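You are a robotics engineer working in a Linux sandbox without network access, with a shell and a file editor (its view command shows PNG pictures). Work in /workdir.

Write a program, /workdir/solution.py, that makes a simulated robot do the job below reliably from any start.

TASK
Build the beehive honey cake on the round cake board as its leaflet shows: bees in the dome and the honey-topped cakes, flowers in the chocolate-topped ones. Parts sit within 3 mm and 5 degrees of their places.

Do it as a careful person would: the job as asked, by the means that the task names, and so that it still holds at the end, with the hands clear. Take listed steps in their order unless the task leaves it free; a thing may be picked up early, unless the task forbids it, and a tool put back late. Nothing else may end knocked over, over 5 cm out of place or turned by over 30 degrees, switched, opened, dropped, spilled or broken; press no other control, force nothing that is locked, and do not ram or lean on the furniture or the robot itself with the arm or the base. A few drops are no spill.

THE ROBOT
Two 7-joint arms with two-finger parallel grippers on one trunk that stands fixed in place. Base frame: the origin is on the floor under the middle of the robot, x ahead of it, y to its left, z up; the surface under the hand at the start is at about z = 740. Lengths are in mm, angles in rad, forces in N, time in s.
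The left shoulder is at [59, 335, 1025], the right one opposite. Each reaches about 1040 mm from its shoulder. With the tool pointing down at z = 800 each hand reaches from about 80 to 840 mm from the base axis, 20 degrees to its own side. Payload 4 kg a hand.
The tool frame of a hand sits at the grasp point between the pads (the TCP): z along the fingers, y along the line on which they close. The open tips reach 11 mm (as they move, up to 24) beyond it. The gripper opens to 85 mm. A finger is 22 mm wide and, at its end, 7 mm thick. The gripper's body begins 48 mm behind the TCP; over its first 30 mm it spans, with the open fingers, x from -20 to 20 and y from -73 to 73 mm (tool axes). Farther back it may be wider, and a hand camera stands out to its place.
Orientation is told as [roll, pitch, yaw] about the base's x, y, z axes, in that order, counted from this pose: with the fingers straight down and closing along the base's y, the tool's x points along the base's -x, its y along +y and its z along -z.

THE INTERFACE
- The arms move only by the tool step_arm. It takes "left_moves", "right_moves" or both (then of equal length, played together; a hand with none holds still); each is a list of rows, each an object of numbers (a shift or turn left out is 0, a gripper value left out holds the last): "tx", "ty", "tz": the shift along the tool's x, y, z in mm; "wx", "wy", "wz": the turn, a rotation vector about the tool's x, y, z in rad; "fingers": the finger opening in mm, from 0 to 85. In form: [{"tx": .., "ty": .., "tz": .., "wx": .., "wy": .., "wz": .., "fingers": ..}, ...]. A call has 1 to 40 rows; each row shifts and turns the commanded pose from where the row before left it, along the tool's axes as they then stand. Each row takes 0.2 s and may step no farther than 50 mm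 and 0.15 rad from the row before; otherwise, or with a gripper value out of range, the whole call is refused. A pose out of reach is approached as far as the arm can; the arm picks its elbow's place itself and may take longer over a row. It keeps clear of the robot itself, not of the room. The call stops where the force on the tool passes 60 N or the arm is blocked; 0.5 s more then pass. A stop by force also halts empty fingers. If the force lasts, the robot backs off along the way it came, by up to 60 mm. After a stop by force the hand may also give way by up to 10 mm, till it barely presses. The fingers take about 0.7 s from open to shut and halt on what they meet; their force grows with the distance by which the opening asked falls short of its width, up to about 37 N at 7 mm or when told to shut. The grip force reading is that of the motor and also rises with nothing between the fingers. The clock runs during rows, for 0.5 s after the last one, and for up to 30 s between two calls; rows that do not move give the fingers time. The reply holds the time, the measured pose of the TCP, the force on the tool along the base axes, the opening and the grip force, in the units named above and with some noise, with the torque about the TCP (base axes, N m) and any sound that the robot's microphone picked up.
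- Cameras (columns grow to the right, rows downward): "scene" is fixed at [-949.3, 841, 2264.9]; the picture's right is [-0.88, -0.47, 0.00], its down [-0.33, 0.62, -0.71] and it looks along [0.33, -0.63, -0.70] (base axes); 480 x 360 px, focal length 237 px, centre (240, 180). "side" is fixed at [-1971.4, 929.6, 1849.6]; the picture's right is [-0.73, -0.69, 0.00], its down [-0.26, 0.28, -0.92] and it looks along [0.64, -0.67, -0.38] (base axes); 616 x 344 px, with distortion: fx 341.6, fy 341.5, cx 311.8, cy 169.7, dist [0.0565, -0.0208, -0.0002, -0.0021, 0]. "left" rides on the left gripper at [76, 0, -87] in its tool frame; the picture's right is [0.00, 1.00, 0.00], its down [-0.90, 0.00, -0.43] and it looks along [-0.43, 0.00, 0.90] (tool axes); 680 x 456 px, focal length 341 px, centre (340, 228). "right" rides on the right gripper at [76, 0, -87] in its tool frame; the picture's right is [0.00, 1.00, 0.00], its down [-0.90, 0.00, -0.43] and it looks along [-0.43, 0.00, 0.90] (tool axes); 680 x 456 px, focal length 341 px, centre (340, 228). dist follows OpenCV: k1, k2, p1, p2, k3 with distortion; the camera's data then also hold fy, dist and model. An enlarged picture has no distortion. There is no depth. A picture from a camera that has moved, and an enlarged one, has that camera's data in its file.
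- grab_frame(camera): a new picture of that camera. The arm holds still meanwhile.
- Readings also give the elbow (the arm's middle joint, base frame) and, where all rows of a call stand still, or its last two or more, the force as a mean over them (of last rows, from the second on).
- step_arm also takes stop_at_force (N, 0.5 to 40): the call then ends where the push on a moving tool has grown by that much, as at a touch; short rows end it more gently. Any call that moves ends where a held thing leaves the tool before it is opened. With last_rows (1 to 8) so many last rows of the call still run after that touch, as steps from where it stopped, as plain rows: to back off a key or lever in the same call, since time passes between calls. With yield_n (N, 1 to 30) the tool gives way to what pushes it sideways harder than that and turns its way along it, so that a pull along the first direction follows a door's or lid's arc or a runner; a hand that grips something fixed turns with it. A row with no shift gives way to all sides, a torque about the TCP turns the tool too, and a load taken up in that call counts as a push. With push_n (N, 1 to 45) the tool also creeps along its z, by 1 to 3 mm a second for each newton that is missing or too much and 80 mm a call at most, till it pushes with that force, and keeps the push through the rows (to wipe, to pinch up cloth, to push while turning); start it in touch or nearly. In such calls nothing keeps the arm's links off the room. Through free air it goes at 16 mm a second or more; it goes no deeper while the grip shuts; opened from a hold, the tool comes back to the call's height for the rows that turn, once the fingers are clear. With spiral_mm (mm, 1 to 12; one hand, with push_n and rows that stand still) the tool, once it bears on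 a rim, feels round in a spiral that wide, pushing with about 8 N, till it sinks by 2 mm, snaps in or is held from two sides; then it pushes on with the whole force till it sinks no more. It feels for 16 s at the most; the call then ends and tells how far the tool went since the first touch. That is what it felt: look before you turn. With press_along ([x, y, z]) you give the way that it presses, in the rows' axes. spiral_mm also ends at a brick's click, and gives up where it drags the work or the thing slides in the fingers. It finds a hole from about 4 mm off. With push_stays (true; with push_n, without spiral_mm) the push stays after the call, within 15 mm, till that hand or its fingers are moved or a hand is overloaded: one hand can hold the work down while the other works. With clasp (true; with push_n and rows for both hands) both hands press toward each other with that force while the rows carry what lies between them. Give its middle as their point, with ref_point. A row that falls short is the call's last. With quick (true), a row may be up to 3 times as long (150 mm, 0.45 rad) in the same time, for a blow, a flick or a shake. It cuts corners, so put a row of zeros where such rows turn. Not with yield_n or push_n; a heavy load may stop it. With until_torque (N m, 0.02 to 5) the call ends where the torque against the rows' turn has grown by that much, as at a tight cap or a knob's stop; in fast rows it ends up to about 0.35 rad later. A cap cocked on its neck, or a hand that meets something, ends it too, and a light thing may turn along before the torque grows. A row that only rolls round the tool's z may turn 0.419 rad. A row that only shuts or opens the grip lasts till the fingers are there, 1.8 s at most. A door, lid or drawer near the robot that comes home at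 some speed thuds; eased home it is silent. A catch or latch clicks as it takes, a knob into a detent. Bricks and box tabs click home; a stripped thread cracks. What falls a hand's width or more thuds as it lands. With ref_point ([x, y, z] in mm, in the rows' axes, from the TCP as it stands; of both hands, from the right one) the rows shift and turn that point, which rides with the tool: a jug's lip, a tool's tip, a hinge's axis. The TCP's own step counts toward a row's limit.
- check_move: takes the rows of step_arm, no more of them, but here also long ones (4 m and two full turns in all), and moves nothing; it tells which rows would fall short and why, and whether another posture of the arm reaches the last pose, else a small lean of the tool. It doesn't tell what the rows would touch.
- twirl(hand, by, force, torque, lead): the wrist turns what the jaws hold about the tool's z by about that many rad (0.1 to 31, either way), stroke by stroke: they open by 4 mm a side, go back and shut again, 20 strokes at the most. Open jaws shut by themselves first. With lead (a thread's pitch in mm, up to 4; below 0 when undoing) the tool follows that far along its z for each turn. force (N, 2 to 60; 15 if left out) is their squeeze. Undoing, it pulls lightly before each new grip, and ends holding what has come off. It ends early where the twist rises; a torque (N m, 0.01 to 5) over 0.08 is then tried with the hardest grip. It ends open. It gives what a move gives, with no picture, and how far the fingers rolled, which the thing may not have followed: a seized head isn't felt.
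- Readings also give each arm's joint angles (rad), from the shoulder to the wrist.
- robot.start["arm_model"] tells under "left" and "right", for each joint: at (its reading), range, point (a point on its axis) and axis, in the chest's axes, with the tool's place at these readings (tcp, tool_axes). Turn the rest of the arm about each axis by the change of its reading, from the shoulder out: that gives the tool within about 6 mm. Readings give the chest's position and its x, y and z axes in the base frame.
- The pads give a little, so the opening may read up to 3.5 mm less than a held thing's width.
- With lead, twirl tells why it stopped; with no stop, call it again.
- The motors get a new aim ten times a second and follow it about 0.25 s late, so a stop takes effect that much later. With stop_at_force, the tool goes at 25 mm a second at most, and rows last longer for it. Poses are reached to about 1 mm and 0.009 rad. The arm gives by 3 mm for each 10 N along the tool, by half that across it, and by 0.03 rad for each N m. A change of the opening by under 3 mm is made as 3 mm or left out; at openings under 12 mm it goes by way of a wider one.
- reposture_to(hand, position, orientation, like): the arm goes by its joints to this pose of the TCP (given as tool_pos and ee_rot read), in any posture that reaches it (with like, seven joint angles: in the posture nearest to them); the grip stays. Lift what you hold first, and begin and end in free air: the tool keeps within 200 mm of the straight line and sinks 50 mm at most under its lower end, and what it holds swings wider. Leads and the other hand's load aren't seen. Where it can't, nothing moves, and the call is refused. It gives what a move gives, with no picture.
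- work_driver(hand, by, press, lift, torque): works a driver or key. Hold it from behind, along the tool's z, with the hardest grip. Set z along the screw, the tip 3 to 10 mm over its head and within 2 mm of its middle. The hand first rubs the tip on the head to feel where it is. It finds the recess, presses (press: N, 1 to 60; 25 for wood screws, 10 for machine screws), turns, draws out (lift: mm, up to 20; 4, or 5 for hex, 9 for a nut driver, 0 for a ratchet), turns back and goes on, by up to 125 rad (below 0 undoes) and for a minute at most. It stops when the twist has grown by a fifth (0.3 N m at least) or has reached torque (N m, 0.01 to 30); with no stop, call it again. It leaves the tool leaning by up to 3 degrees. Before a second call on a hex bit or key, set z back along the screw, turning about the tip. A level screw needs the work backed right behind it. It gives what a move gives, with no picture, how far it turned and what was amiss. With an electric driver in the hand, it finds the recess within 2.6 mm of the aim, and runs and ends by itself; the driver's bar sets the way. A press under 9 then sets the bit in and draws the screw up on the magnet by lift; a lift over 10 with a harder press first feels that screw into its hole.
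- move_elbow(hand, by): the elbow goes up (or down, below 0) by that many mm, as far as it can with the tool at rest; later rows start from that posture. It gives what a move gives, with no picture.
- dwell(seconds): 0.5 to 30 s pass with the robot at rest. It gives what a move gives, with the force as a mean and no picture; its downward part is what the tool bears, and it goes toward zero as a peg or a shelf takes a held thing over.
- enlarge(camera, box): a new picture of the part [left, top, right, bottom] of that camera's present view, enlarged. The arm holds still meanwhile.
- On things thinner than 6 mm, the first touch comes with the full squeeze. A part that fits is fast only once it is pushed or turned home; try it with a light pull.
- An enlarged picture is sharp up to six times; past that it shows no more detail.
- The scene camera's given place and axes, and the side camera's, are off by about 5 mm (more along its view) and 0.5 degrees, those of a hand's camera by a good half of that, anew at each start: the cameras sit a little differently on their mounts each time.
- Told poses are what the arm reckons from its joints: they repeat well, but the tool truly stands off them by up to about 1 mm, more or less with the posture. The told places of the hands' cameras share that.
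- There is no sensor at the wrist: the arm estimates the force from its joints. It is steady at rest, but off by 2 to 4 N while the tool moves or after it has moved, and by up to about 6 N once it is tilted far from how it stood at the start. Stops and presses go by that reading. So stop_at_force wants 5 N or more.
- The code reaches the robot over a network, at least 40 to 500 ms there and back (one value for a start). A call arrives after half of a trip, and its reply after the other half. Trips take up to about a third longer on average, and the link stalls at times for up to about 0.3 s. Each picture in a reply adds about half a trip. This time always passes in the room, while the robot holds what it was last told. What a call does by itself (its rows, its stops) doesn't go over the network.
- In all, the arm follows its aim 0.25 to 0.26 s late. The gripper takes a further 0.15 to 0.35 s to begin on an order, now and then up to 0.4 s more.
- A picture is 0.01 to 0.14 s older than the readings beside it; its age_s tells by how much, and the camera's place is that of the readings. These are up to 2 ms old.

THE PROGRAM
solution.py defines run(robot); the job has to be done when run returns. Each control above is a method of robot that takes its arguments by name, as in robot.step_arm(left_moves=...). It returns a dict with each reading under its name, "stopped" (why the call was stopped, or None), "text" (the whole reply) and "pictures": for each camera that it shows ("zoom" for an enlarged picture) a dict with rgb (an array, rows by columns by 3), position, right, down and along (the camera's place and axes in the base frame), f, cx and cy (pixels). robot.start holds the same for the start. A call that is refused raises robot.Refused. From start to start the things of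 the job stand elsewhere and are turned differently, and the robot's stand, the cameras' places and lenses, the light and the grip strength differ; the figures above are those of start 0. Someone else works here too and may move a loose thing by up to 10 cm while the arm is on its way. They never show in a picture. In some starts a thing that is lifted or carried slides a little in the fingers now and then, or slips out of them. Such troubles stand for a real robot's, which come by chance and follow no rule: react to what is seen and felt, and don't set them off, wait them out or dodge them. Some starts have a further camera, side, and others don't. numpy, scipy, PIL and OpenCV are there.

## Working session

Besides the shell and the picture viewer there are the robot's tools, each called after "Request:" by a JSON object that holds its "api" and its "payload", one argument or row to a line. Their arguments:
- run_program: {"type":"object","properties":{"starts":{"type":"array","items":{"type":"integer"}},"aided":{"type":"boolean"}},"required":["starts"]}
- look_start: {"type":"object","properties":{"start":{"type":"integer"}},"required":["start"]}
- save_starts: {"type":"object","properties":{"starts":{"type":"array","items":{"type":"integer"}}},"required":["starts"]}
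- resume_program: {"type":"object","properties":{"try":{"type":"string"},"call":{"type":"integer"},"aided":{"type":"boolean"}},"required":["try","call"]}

Start 0 reads:
time: 0.0
left_tool_pos: [505.8, 199.6, 999.8]
left_ee_rot: [0.0, 0.0, 0.002]
left_wrist_force: [0.0, 0.0, 0.0]
left_torque: [0.0, 0.0, 0.0]
left_finger_gap: 85.1
left_grip_force: 0.1
left_joint angles: [-0.232, 0.541, -0.838, 1.471, 0.407, 1.309, 2.501]
left_elbow: [265.1, 386.0, 1388.1]
right_tool_pos: [507.0, -196.6, 989.0]
right_ee_rot: [0.002, -0.002, 0.0]
right_wrist_force: [0.0, 0.0, 0.0]
right_torque: [0.0, 0.0, 0.0]
right_finger_gap: 85.1
right_grip_force: 0.2
right_joint angles: [-0.243, 0.567, -0.871, 1.489, 0.442, 1.29, 2.468]
right_elbow: [272.9, -391.0, 1382.0]
chest position: [-0.0, -0.0, 1024.8]
chest axes: [[1.0, 0.0, 0.0], [0.0, 1.0, 0.0], [0.0, 0.0, 1.0]]
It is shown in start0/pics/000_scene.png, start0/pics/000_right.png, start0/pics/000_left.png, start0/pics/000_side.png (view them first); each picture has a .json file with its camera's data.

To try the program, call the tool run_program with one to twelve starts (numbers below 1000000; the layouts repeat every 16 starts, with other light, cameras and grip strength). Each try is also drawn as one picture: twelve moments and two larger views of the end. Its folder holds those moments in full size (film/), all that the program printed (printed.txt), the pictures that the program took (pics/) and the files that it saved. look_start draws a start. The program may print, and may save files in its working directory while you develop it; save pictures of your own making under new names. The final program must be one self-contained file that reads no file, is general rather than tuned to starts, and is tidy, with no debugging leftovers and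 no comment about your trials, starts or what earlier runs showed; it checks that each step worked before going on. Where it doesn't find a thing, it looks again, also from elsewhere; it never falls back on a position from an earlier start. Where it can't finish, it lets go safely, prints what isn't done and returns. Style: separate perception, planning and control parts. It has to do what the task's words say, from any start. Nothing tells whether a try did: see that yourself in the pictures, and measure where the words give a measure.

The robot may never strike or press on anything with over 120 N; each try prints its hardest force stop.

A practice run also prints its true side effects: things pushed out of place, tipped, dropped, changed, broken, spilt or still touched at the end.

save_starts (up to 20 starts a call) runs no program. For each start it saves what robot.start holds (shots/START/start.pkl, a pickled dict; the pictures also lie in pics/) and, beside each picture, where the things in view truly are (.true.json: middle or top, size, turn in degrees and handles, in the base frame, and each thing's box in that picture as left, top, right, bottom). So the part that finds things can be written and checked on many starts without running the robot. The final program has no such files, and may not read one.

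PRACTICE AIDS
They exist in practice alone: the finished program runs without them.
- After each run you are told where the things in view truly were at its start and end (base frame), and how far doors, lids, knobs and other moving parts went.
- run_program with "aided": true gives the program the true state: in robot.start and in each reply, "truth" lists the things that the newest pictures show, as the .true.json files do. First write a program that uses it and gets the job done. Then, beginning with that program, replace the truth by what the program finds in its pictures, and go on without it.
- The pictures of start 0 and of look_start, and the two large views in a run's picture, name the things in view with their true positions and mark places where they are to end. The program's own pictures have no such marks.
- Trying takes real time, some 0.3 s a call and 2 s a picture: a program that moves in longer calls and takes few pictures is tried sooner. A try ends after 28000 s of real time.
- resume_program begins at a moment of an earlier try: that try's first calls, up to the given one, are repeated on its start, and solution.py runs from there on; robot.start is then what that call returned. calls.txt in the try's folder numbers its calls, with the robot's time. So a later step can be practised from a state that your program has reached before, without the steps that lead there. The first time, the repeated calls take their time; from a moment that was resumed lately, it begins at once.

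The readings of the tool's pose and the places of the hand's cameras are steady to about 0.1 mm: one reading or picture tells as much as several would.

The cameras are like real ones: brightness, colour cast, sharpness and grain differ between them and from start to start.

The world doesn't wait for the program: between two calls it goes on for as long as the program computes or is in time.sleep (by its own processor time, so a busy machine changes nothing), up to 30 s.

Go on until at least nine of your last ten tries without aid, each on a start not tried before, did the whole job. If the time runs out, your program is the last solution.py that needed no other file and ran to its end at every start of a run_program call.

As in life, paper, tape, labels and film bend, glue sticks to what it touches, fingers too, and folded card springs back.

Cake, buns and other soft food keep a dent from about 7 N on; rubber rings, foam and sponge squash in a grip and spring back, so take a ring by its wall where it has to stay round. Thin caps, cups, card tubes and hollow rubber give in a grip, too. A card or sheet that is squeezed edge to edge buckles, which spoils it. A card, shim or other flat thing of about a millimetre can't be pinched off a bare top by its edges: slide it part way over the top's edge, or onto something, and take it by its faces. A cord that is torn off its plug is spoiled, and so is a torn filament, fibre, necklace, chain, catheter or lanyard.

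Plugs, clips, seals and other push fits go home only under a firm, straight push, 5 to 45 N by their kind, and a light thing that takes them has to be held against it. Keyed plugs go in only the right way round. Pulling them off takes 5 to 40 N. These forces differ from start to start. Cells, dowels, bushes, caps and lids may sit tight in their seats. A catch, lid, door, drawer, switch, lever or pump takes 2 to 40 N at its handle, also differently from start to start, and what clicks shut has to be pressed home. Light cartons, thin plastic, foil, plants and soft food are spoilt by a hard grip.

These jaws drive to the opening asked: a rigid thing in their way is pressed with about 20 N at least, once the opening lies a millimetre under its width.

```bash
cd /workdir; ls -laR . | head -50; cat start0/pics/*.json; nproc; free -g; python3 -c "import cv2, numpy, scipy; print(cv2.__version__, numpy.__version__, scipy.__version__)"
```

```text
.:
total 16
drwxr-xr-x  4 agent agent 4096 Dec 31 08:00 .
drwxr-xr-x 22 root  root  4096 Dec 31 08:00 ..
drwxr-xr-x  2 agent agent 4096 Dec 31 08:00 pics
drwxr-xr-x  3 agent agent 4096 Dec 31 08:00 start0

./pics:
total 8
drwxr-xr-x 2 agent agent 4096 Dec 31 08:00 .
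drwxr-xr-x 4 agent agent 4096 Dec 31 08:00 ..

./start0:
total 12
drwxr-xr-x 3 agent agent 4096 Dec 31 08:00 .
drwxr-xr-x 4 agent agent 4096 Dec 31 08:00 ..
drwxr-xr-x 2 agent agent 4096 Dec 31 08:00 pics

./start0/pics:
total 1388
drwxr-xr-x 2 agent agent   4096 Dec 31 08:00 .
drwxr-xr-x 3 agent agent   4096 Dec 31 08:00 ..
-rw-r--r-- 1 agent agent    193 Jan  1  1970 000_left.json
-rw-r--r-- 1 agent agent 370293 Jan  1  1970 000_left.png
-rw-r--r-- 1 agent agent    192 Jan  1  1970 000_right.json
-rw-r--r-- 1 agent agent 393907 Jan  1  1970 000_right.png
-rw-r--r-- 1 agent agent    197 Jan  1  1970 000_scene.json
-rw-r--r-- 1 agent agent 267382 Jan  1  1970 000_scene.png
-rw-r--r-- 1 agent agent    276 Jan  1  1970 000_side.json
-rw-r--r-- 1 agent agent 356306 Jan  1  1970 000_side.png
{"position": [429.1, 198.7, 1085.9], "right": [-0.0025, 1.0, -0.0021], "down": [0.902, 0.0032, 0.4317], "along": [0.4317, -0.0009, -0.902], "f": 341.3, "cx": 340.0, "cy": 228.0, "age_s": 0.027}{"position": [430.6, -198.4, 1075.6], "right": [-0.0003, 1.0, -0.0002], "down": [0.9017, 0.0004, 0.4323], "along": [0.4323, 0.0, -0.9017], "f": 341.3, "cx": 340.0, "cy": 228.0, "age_s": 0.044}{"position": [-949.3, 841.0, 2264.9], "right": [-0.8837, -0.468, 0.0], "down": [-0.3297, 0.6224, -0.7098], "along": [0.3322, -0.6273, -0.7044], "f": 237.4, "cx": 240.0, "cy": 180.0, "age_s": 0.026}{"position": [-1971.4, 929.6, 1849.6], "right": [-0.7255, -0.6883, 0.0], "down": [-0.2632, 0.2774, -0.924], "along": [0.636, -0.6703, -0.3824], "f": 341.6, "cx": 311.8, "cy": 169.7, "fy": 341.5, "dist": [0.0565, -0.0208, -0.0002, -0.0021, 0], "model": "radial", "age_s": 0.05}2
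               total        used        free      shared  buff/cache   available
Mem:               3           0           3           0           0           3
Swap:              0           0           0
4.12.0 2.3.5 1.16.1
```

View /workdir/start0/pics/000_scene.png

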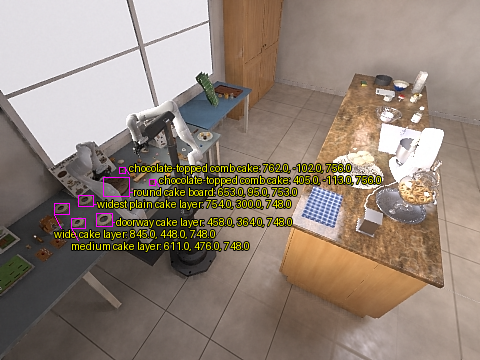

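View /workdir/start0/pics/000_right.png

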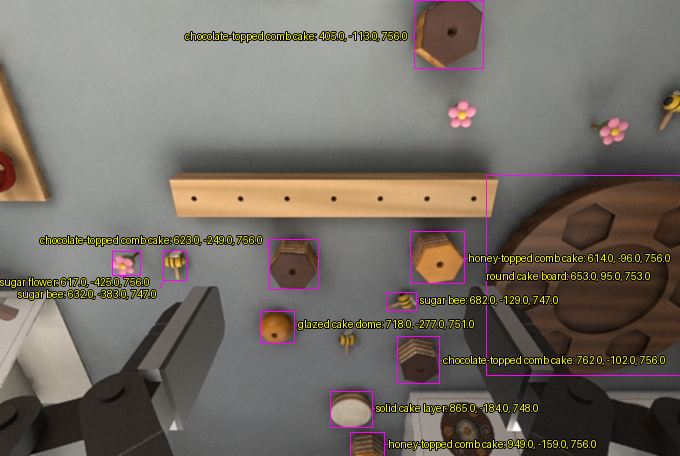

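View /workdir/start0/pics/000_left.png

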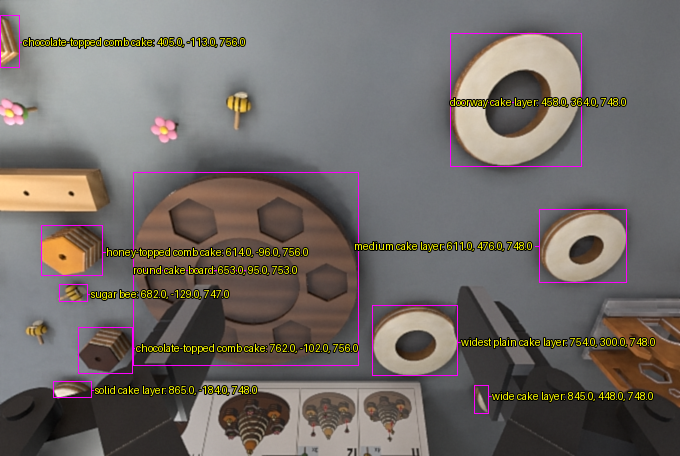

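View /workdir/start0/pics/000_side.png

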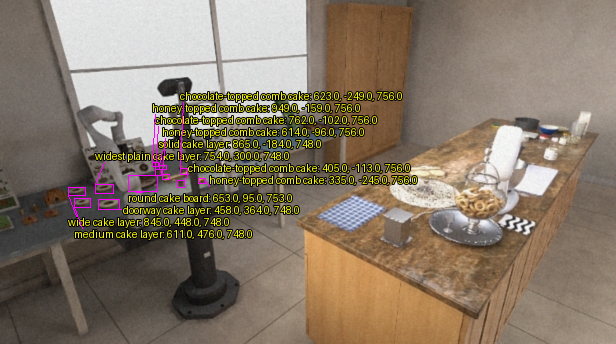

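Request:
{"api": "save_starts", "payload": {
  "starts": [0,1,2,3,4,5,6,7,8,9,10,11,12,13,14,15]
}}

```text
shots/0: start.pkl, pics/000_scene.true.json, pics/000_right.true.json, pics/000_left.true.json, pics/000_side.true.json
shots/1: start.pkl, pics/000_scene.true.json, pics/000_right.true.json, pics/000_left.true.json, pics/000_side.true.json
shots/2: start.pkl, pics/000_scene.true.json, pics/000_right.true.json, pics/000_left.true.json, pics/000_side.true.json
shots/3: start.pkl, pics/000_scene.true.json, pics/000_right.true.json, pics/000_left.true.json, pics/000_side.true.json
shots/4: start.pkl, pics/000_scene.true.json, pics/000_right.true.json, pics/000_left.true.json, pics/000_side.true.json
shots/5: start.pkl, pics/000_scene.true.json, pics/000_right.true.json, pics/000_left.true.json, pics/000_side.true.json
shots/6: start.pkl, pics/000_scene.true.json, pics/000_right.true.json, pics/000_left.true.json, pics/000_side.true.json
shots/7: start.pkl, pics/000_scene.true.json, pics/000_right.true.json, pics/000_left.true.json, pics/000_side.true.json
shots/8: start.pkl, pics/000_scene.true.json, pics/000_right.true.json, pics/000_left.true.json, pics/000_side.true.json
shots/9: start.pkl, pics/000_scene.true.json, pics/000_right.true.json, pics/000_left.true.json, pics/000_side.true.json
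shots/10: start.pkl, pics/000_scene.true.json, pics/000_right.true.json, pics/000_left.true.json, pics/000_side.true.json
shots/11: start.pkl, pics/000_scene.true.json, pics/000_right.true.json, pics/000_left.true.json, pics/000_side.true.json
shots/12: start.pkl, pics/000_scene.true.json, pics/000_right.true.json, pics/000_left.true.json, pics/000_side.true.json
shots/13: start.pkl, pics/000_scene.true.json, pics/000_right.true.json, pics/000_left.true.json, pics/000_side.true.json
shots/14: start.pkl, pics/000_scene.true.json, pics/000_right.true.json, pics/000_left.true.json, pics/000_side.true.json
shots/15: start.pkl, pics/000_scene.true.json, pics/000_right.true.json, pics/000_left.true.json, pics/000_side.true.json
```

```bash
cd /workdir; ls -la shots/0 shots/0/pics; for c in scene right left side; do echo $c; cat shots/0/pics/000_$c.true.json; echo; done; python3 -c "
import pickle
d=pickle.load(open('shots/0/start.pkl','rb'))
for k,v in d.items():
    if k!='pictures': print(k,':',v)
for k,v in d['pictures'].items(): print(k,{a:(b if a!='rgb' else b.shape) for a,b in v.items()})
"
```

```text
shots/0:
total 2964
drwxr-xr-x  3 agent agent    4096 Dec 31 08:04 .
drwxr-xr-x 18 agent agent    4096 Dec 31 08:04 ..
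drwxr-xr-x  2 agent agent    4096 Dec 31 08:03 pics
-rw-r--r--  1 agent agent 3019699 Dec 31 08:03 start.pkl

shots/0/pics:
total 1396
drwxr-xr-x 2 agent agent   4096 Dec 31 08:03 .
drwxr-xr-x 3 agent agent   4096 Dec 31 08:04 ..
-rw-r--r-- 1 agent agent    193 Jan  1  1970 000_left.json
-rw-r--r-- 1 agent agent 368901 Jan  1  1970 000_left.png
-rw-r--r-- 1 agent agent   2698 Jan  1  1970 000_left.true.json
-rw-r--r-- 1 agent agent    192 Jan  1  1970 000_right.json
-rw-r--r-- 1 agent agent 390795 Jan  1  1970 000_right.png
-rw-r--r-- 1 agent agent   2736 Jan  1  1970 000_right.true.json
-rw-r--r-- 1 agent agent    197 Jan  1  1970 000_scene.json
-rw-r--r-- 1 agent agent 263611 Jan  1  1970 000_scene.png
-rw-r--r-- 1 agent agent   2616 Jan  1  1970 000_scene.true.json
-rw-r--r-- 1 agent agent    276 Jan  1  1970 000_side.json
-rw-r--r-- 1 agent agent 354960 Jan  1  1970 000_side.png
-rw-r--r-- 1 agent agent   2762 Jan  1  1970 000_side.true.json
scene
{"time_s": 0.0, "things": [{"name": "round cake board", "centre": [653.0, 95.0, 753.0], "size": [252.0, 252.0, 26.0], "yaw": -89.0, "tilt": 0, "foot_top_z": [740.0, 766.0], "box": [103, 177, 129, 196]}, {"name": "doorway cake layer", "centre": [458.0, 364.0, 748.0], "size": [116.0, 116.0, 16.0], "yaw": 85.0, "tilt": 0, "foot_top_z": [740.0, 756.0], "box": [96, 213, 112, 226]}, {"name": "widest plain cake layer", "centre": [754.0, 300.0, 748.0], "size": [110.0, 110.0, 16.0], "yaw": -91.0, "tilt": 0, "foot_top_z": [740.0, 756.0], "box": [78, 195, 93, 206]}, {"name": "wide cake layer", "centre": [845.0, 448.0, 748.0], "size": [100.0, 100.0, 16.0], "yaw": 9.0, "tilt": 0, "foot_top_z": [740.0, 756.0], "box": [54, 203, 69, 214]}, {"name": "medium cake layer", "centre": [611.0, 476.0, 748.0], "size": [88.0, 88.0, 16.0], "yaw": 119.0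, "tilt": 0, "foot_top_z": [740.0, 756.0], "box": [71, 218, 85, 228]}, {"name": "solid cake layer", "centre": [865.0, -184.0, 748.0], "size": [58.0, 58.0, 16.0], "yaw": -74.0, "tilt": 0, "foot_top_z": [740.0, 756.0]}, {"name": "glazed cake dome", "centre": [718.0, -277.0, 751.0], "size": [40.0, 40.0, 22.0], "yaw": -153.0, "tilt": 0, "foot_top_z": [740.0, 762.0]}, {"name": "honey-topped comb cake", "centre": [614.0, -96.0, 756.0], "size": [44.0, 51.0, 32.0], "yaw": 132.0, "tilt": 0, "foot_top_z": [740.0, 772.0]}, {"name": "chocolate-topped comb cake", "centre": [762.0, -102.0, 756.0], "size": [44.0, 51.0, 32.0], "yaw": 165.0, "tilt": 0, "foot_top_z": [740.0, 772.0], "box": [119, 167, 125, 173]}, {"name": "honey-topped comb cake", "centre": [949.0, -159.0, 756.0], "size": [44.0, 51.0, 32.0], "yaw": 13.0, "tilt": 0, "foot_top_z": [740.0, 772.0]}, {"name": "chocolate-topped comb cake", "centre": [405.0, -113.0, 756.0], "size": [44.0, 51.0, 32.0], "yaw": 88.0, "tilt": 0, "foot_top_z": [740.0, 772.0], "box": [149, 179, 155, 185]}, {"name": "honey-topped comb cake", "centre": [335.0, -245.0, 756.0], "size": [44.0, 51.0, 32.0], "yaw": -17.0, "tilt": 0, "foot_top_z": [740.0, 772.0]}, {"name": "chocolate-topped comb cake", "centre": [623.0, -249.0, 756.0], "size": [44.0, 51.0, 32.0], "yaw": -124.0, "tilt": 0, "foot_top_z": [740.0, 772.0]}, {"name": "sugar bee", "centre": [682.0, -129.0, 747.0], "size": [23.0, 14.0, 34.0], "yaw": -154.0, "tilt": 90, "foot_top_z": [738.0, 756.0]}, {"name": "sugar flower", "centre": [617.0, -425.0, 756.0], "size": [23.0, 22.0, 31.0], "yaw": -166.0, "tilt": 1, "foot_top_z": [740.0, 771.0]}, {"name": "sugar bee", "centre": [632.0, -383.0, 747.0], "size": [23.0, 14.0, 34.0], "yaw": -91.0, "tilt": 90, "foot_top_z": [738.0, 756.0]}]}
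right
{"time_s": 0.0, "things": [{"name": "round cake board", "centre": [653.0, 95.0, 753.0], "size": [252.0, 252.0, 26.0], "yaw": -89.0, "tilt": 0, "foot_top_z": [740.0, 766.0], "box": [486, 175, 680, 375]}, {"name": "doorway cake layer", "centre": [458.0, 364.0, 748.0], "size": [116.0, 116.0, 16.0], "yaw": 85.0, "tilt": 0, "foot_top_z": [740.0, 756.0]}, {"name": "widest plain cake layer", "centre": [754.0, 300.0, 748.0], "size": [110.0, 110.0, 16.0], "yaw": -91.0, "tilt": 0, "foot_top_z": [740.0, 756.0]}, {"name": "wide cake layer", "centre": [845.0, 448.0, 748.0], "size": [100.0, 100.0, 16.0], "yaw": 9.0, "tilt": 0, "foot_top_z": [740.0, 756.0]}, {"name": "medium cake layer", "centre": [611.0, 476.0, 748.0], "size": [88.0, 88.0, 16.0], "yaw": 119.0, "tilt": 0, "foot_top_z": [740.0, 756.0]}, {"name": "solid cake layer", "centre": [865.0, -184.0, 748.0], "size": [58.0, 58.0, 16.0], "yaw": -74.0, "tilt": 0, "foot_top_z": [740.0, 756.0], "box": [330, 391, 372, 427]}, {"name": "glazed cake dome", "centre": [718.0, -277.0, 751.0], "size": [40.0, 40.0, 22.0], "yaw": -153.0, "tilt": 0, "foot_top_z": [740.0, 762.0], "box": [260, 311, 294, 343]}, {"name": "honey-topped comb cake", "centre": [614.0, -96.0, 756.0], "size": [44.0, 51.0, 32.0], "yaw": 132.0, "tilt": 0, "foot_top_z": [740.0, 772.0], "box": [410, 231, 464, 283]}, {"name": "chocolate-topped comb cake", "centre": [762.0, -102.0, 756.0], "size": [44.0, 51.0, 32.0], "yaw": 165.0, "tilt": 0, "foot_top_z": [740.0, 772.0], "box": [397, 336, 439, 383]}, {"name": "honey-topped comb cake", "centre": [949.0, -159.0, 756.0], "size": [44.0, 51.0, 32.0], "yaw": 13.0, "tilt": 0, "foot_top_z": [740.0, 772.0], "box": [350, 432, 384, 456]}, {"name": "chocolate-topped comb cake", "centre": [405.0, -113.0, 756.0], "size": [44.0, 51.0, 32.0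], "yaw": 88.0, "tilt": 0, "foot_top_z": [740.0, 772.0], "box": [414, 0, 483, 68]}, {"name": "honey-topped comb cake", "centre": [335.0, -245.0, 756.0], "size": [44.0, 51.0, 32.0], "yaw": -17.0, "tilt": 0, "foot_top_z": [740.0, 772.0]}, {"name": "chocolate-topped comb cake", "centre": [623.0, -249.0, 756.0], "size": [44.0, 51.0, 32.0], "yaw": -124.0, "tilt": 0, "foot_top_z": [740.0, 772.0], "box": [269, 239, 318, 289]}, {"name": "sugar bee", "centre": [682.0, -129.0, 747.0], "size": [23.0, 14.0, 34.0], "yaw": -154.0, "tilt": 90, "foot_top_z": [738.0, 756.0], "box": [386, 292, 416, 310]}, {"name": "sugar flower", "centre": [617.0, -425.0, 756.0], "size": [23.0, 22.0, 31.0], "yaw": -166.0, "tilt": 1, "foot_top_z": [740.0, 771.0], "box": [112, 251, 140, 275]}, {"name": "sugar bee", "centre": [632.0, -383.0, 747.0], "size": [23.0, 14.0, 34.0], "yaw": -91.0, "tilt": 90, "foot_top_z": [738.0, 756.0], "box": [163, 250, 186, 280]}]}
left
{"time_s": 0.0, "things": [{"name": "round cake board", "centre": [653.0, 95.0, 753.0], "size": [252.0, 252.0, 26.0], "yaw": -89.0, "tilt": 0, "foot_top_z": [740.0, 766.0], "box": [133, 172, 358, 365]}, {"name": "doorway cake layer", "centre": [458.0, 364.0, 748.0], "size": [116.0, 116.0, 16.0], "yaw": 85.0, "tilt": 0, "foot_top_z": [740.0, 756.0], "box": [450, 33, 581, 166]}, {"name": "widest plain cake layer", "centre": [754.0, 300.0, 748.0], "size": [110.0, 110.0, 16.0], "yaw": -91.0, "tilt": 0, "foot_top_z": [740.0, 756.0], "box": [372, 305, 457, 375]}, {"name": "wide cake layer", "centre": [845.0, 448.0, 748.0], "size": [100.0, 100.0, 16.0], "yaw": 9.0, "tilt": 0, "foot_top_z": [740.0, 756.0], "box": [474, 385, 488, 413]}, {"name": "medium cake layer", "centre": [611.0, 476.0, 748.0], "size": [88.0, 88.0, 16.0], "yaw": 119.0, "tilt": 0, "foot_top_z":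 [740.0, 756.0], "box": [539, 209, 626, 282]}, {"name": "solid cake layer", "centre": [865.0, -184.0, 748.0], "size": [58.0, 58.0, 16.0], "yaw": -74.0, "tilt": 0, "foot_top_z": [740.0, 756.0], "box": [53, 381, 91, 397]}, {"name": "glazed cake dome", "centre": [718.0, -277.0, 751.0], "size": [40.0, 40.0, 22.0], "yaw": -153.0, "tilt": 0, "foot_top_z": [740.0, 762.0]}, {"name": "honey-topped comb cake", "centre": [614.0, -96.0, 756.0], "size": [44.0, 51.0, 32.0], "yaw": 132.0, "tilt": 0, "foot_top_z": [740.0, 772.0], "box": [41, 225, 102, 275]}, {"name": "chocolate-topped comb cake", "centre": [762.0, -102.0, 756.0], "size": [44.0, 51.0, 32.0], "yaw": 165.0, "tilt": 0, "foot_top_z": [740.0, 772.0], "box": [78, 327, 132, 373]}, {"name": "honey-topped comb cake", "centre": [949.0, -159.0, 756.0], "size": [44.0, 51.0, 32.0], "yaw": 13.0, "tilt": 0, "foot_top_z": [740.0, 772.0]}, {"name": "chocolate-topped comb cake", "centre": [405.0, -113.0, 756.0], "size": [44.0, 51.0, 32.0], "yaw": 88.0, "tilt": 0, "foot_top_z": [740.0, 772.0], "box": [0, 15, 19, 67]}, {"name": "honey-topped comb cake", "centre": [335.0, -245.0, 756.0], "size": [44.0, 51.0, 32.0], "yaw": -17.0, "tilt": 0, "foot_top_z": [740.0, 772.0]}, {"name": "chocolate-topped comb cake", "centre": [623.0, -249.0, 756.0], "size": [44.0, 51.0, 32.0], "yaw": -124.0, "tilt": 0, "foot_top_z": [740.0, 772.0]}, {"name": "sugar bee", "centre": [682.0, -129.0, 747.0], "size": [23.0, 14.0, 34.0], "yaw": -154.0, "tilt": 90, "foot_top_z": [738.0, 756.0], "box": [59, 284, 87, 301]}, {"name": "sugar flower", "centre": [617.0, -425.0, 756.0], "size": [23.0, 22.0, 31.0], "yaw": -166.0, "tilt": 1, "foot_top_z": [740.0, 771.0]}, {"name": "sugar bee", "centre": [632.0, -383.0, 747.0], "size": [23.0, 14.0, 34.0], "yaw": -91.0, "tilt": 90, "foot_top_z":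 [738.0, 756.0]}]}
side
{"time_s": 0.0, "things": [{"name": "round cake board", "centre": [653.0, 95.0, 753.0], "size": [252.0, 252.0, 26.0], "yaw": -89.0, "tilt": 0, "foot_top_z": [740.0, 766.0], "box": [128, 175, 157, 191]}, {"name": "doorway cake layer", "centre": [458.0, 364.0, 748.0], "size": [116.0, 116.0, 16.0], "yaw": 85.0, "tilt": 0, "foot_top_z": [740.0, 756.0], "box": [98, 199, 119, 209]}, {"name": "widest plain cake layer", "centre": [754.0, 300.0, 748.0], "size": [110.0, 110.0, 16.0], "yaw": -91.0, "tilt": 0, "foot_top_z": [740.0, 756.0], "box": [95, 184, 113, 193]}, {"name": "wide cake layer", "centre": [845.0, 448.0, 748.0], "size": [100.0, 100.0, 16.0], "yaw": 9.0, "tilt": 0, "foot_top_z": [740.0, 756.0], "box": [68, 187, 85, 195]}, {"name": "medium cake layer", "centre": [611.0, 476.0, 748.0], "size": [88.0, 88.0, 16.0], "yaw": 119.0, "tilt": 0, "foot_top_z": [740.0, 756.0], "box": [74, 198, 90, 207]}, {"name": "solid cake layer", "centre": [865.0, -184.0, 748.0], "size": [58.0, 58.0, 16.0], "yaw": -74.0, "tilt": 0, "foot_top_z": [740.0, 756.0], "box": [159, 165, 166, 169]}, {"name": "glazed cake dome", "centre": [718.0, -277.0, 751.0], "size": [40.0, 40.0, 22.0], "yaw": -153.0, "tilt": 0, "foot_top_z": [740.0, 762.0]}, {"name": "honey-topped comb cake", "centre": [614.0, -96.0, 756.0], "size": [44.0, 51.0, 32.0], "yaw": 132.0, "tilt": 0, "foot_top_z": [740.0, 772.0], "box": [162, 174, 169, 179]}, {"name": "chocolate-topped comb cake", "centre": [762.0, -102.0, 756.0], "size": [44.0, 51.0, 32.0], "yaw": 165.0, "tilt": 0, "foot_top_z": [740.0, 772.0], "box": [155, 169, 161, 175]}, {"name": "honey-topped comb cake", "centre": [949.0, -159.0, 756.0], "size": [44.0, 51.0, 32.0], "yaw": 13.0, "tilt": 0, "foot_top_z": [740.0, 772.0], "box": [152, 162, 158, 166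]}, {"name": "chocolate-topped comb cake", "centre": [405.0, -113.0, 756.0], "size": [44.0, 51.0, 32.0], "yaw": 88.0, "tilt": 0, "foot_top_z": [740.0, 772.0], "box": [177, 180, 184, 187]}, {"name": "honey-topped comb cake", "centre": [335.0, -245.0, 756.0], "size": [44.0, 51.0, 32.0], "yaw": -17.0, "tilt": 0, "foot_top_z": [740.0, 772.0], "box": [198, 178, 205, 183]}, {"name": "chocolate-topped comb cake", "centre": [623.0, -249.0, 756.0], "size": [44.0, 51.0, 32.0], "yaw": -124.0, "tilt": 0, "foot_top_z": [740.0, 772.0], "box": [180, 168, 187, 174]}, {"name": "sugar bee", "centre": [682.0, -129.0, 747.0], "size": [23.0, 14.0, 34.0], "yaw": -154.0, "tilt": 90, "foot_top_z": [738.0, 756.0]}, {"name": "sugar flower", "centre": [617.0, -425.0, 756.0], "size": [23.0, 22.0, 31.0], "yaw": -166.0, "tilt": 1, "foot_top_z": [740.0, 771.0]}, {"name": "sugar bee", "centre": [632.0, -383.0, 747.0], "size": [23.0, 14.0, 34.0], "yaw": -91.0, "tilt": 90, "foot_top_z": [738.0, 756.0]}]}
stopped : None
text : time: 0.0
left_tool_pos: [505.8, 199.6, 999.8]
left_ee_rot: [0.0, 0.0, 0.002]
left_wrist_force: [0.0, 0.0, 0.0]
left_torque: [0.0, 0.0, 0.0]
left_finger_gap: 85.1
left_grip_force: 0.1
left_joint angles: [-0.232, 0.541, -0.838, 1.471, 0.407, 1.309, 2.501]
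left_elbow: [265.1, 386.0, 1388.1]
right_tool_pos: [507.0, -196.6, 989.0]
right_ee_rot: [0.002, -0.002, 0.0]
right_wrist_force: [0.0, 0.0, 0.0]
right_torque: [0.0, 0.0, 0.0]
right_finger_gap: 85.1
right_grip_force: 0.2
right_joint angles: [-0.243, 0.567, -0.871, 1.489, 0.442, 1.29, 2.468]
right_elbow: [272.9, -391.0, 1382.0]
chest position: [-0.0, -0.0, 1024.8]
chest axes: [[1.0, 0.0, 0.0], [0.0, 1.0, 0.0], [0.0, 0.0, 1.0]]
time : 0.0
left_tool_pos : [505.8, 199.6, 999.8]
left_ee_rot : [0.0, 0.0, 0.002]
left_wrist_force : [0.0, 0.0, 0.0]
left_torque : [0.0, 0.0, 0.0]
left_finger_gap : 85.1
left_grip_force : 0.1
left_joint angles : [-0.232, 0.541, -0.838, 1.471, 0.407, 1.309, 2.501]
left_elbow : [265.1, 386.0, 1388.1]
right_tool_pos : [507.0, -196.6, 989.0]
right_ee_rot : [0.002, -0.002, 0.0]
right_wrist_force : [0.0, 0.0, 0.0]
right_torque : [0.0, 0.0, 0.0]
right_finger_gap : 85.1
right_grip_force : 0.2
right_joint angles : [-0.243, 0.567, -0.871, 1.489, 0.442, 1.29, 2.468]
right_elbow : [272.9, -391.0, 1382.0]
chest position : [-0.0, -0.0, 1024.8]
chest axes : [[1.0, 0.0, 0.0], [0.0, 1.0, 0.0], [0.0, 0.0, 1.0]]
arm_model : {'left': {'at': [-0.23283, 0.54088, -0.83811, 1.47184, 0.40684, 1.30917, 2.50123], 'range': [[-3.05433, 3.05433], [-2.19911, 2.19911], [-3.05433, 3.05433], [0.03491, 2.53073], [-3.05433, 3.05433], [-2.04204, 2.04204], [-3.05433, 3.05433]], 'point': [[60.0, 330.0, -128.4], [58.8, 335.2, 0.0], [162.7, 366.4, 180.4], [265.1, 386.3, 363.2], [423.7, 261.1, 311.8], [505.8, 199.9, 284.5], [505.7, 199.7, 117.0]], 'axis': [[0.0, 0.0, -1.0], [-0.2307, 0.973, 0.0], [0.5009, 0.1188, 0.8573], [0.4657, 0.7979, -0.3827], [0.7754, -0.5763, -0.2581], [0.5964, 0.8027, -0.0004], [0.0003, -0.0007, -1.0]], 'slides': [False, False, False, False, False, False, False], 'tcp':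 [505.8, 199.6, -25.0], 'tool_axes': [[-1.0, -0.0014, -0.0003], [-0.0014, 1.0, -0.0007], [0.0003, -0.0007, -1.0]]}, 'right': {'at': [-0.24225, 0.56671, -0.87057, 1.48789, 0.44087, 1.2905, 2.46824], 'range': [[-3.05433, 3.05433], [-2.19911, 2.19911], [-3.05433, 3.05433], [0.03491, 2.53073], [-3.05433, 3.05433], [-2.04204, 2.04204], [-3.05433, 3.05433]], 'point': [[60.0, -330.0, -128.4], [58.7, -335.2, 0.0], [166.8, -368.5, 177.5], [273.5, -390.6, 357.6], [427.2, -260.8, 302.9], [506.7, -197.2, 273.8], [506.8, -196.8, 106.3]], 'axis': [[0.0, 0.0, 1.0], [0.24, 0.9708, 0.0], [-0.5212, 0.1288, -0.8436], [-0.4717, 0.7803, 0.4106], [-0.7519, -0.5992, 0.275], [-0.6231, 0.7821, 0.0004], [-0.0011, -0.0013, 1.0]], 'slides': [False, False, False, False, False, False, False], 'tcp': [507.0, -196.6, -35.7], 'tool_axes': [[-1.0, 0.0007, -0.0011], [0.0007, 1.0, 0.0013], [0.0011, 0.0013, -1.0]]}}
scene {'position': array([-949.3,  841. , 2264.9]), 'right': array([-0.8837, -0.468 ,  0.    ]), 'down': array([-0.3297,  0.6224, -0.7098]), 'along': array([ 0.3322, -0.6273, -0.7044]), 'f': 237.4, 'cx': 240.0, 'cy': 180.0, 'age_s': 0.026, 'rgb': (360, 480, 3)}
right {'position': array([ 430.6, -198.4, 1075.6]), 'right': array([-3.e-04,  1.e+00, -2.e-04]), 'down': array([9.017e-01, 4.000e-04, 4.323e-01]), 'along': array([ 0.4323,  0.    , -0.9017]), 'f': 341.3, 'cx': 340.0, 'cy': 228.0, 'age_s': 0.044, 'rgb': (456, 680, 3)}
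left {'position': array([ 429.1,  198.7, 1085.9]), 'right': array([-0.0025,  1.    , -0.0021]), 'down': array([0.902 , 0.0032, 0.4317]), 'along': array([ 4.317e-01, -9.000e-04, -9.020e-01]), 'f': 341.3, 'cx': 340.0, 'cy': 228.0, 'age_s': 0.027, 'rgb': (456, 680, 3)}
side {'position': array([-1971.4,   929.6,  1849.6]), 'right': array([-0.7255, -0.6883,  0.    ]), 'down': array([-0.2632,  0.2774, -0.924 ]), 'along': array([ 0.636 , -0.6703, -0.3824]), 'f': 341.6, 'cx': 311.8, 'cy': 169.7, 'fy': 341.5, 'dist': array([ 0.0565, -0.0208, -0.0002, -0.0021,  0.    ]), 'model': 'radial', 'age_s': 0.05, 'rgb': (344, 616, 3)}
```

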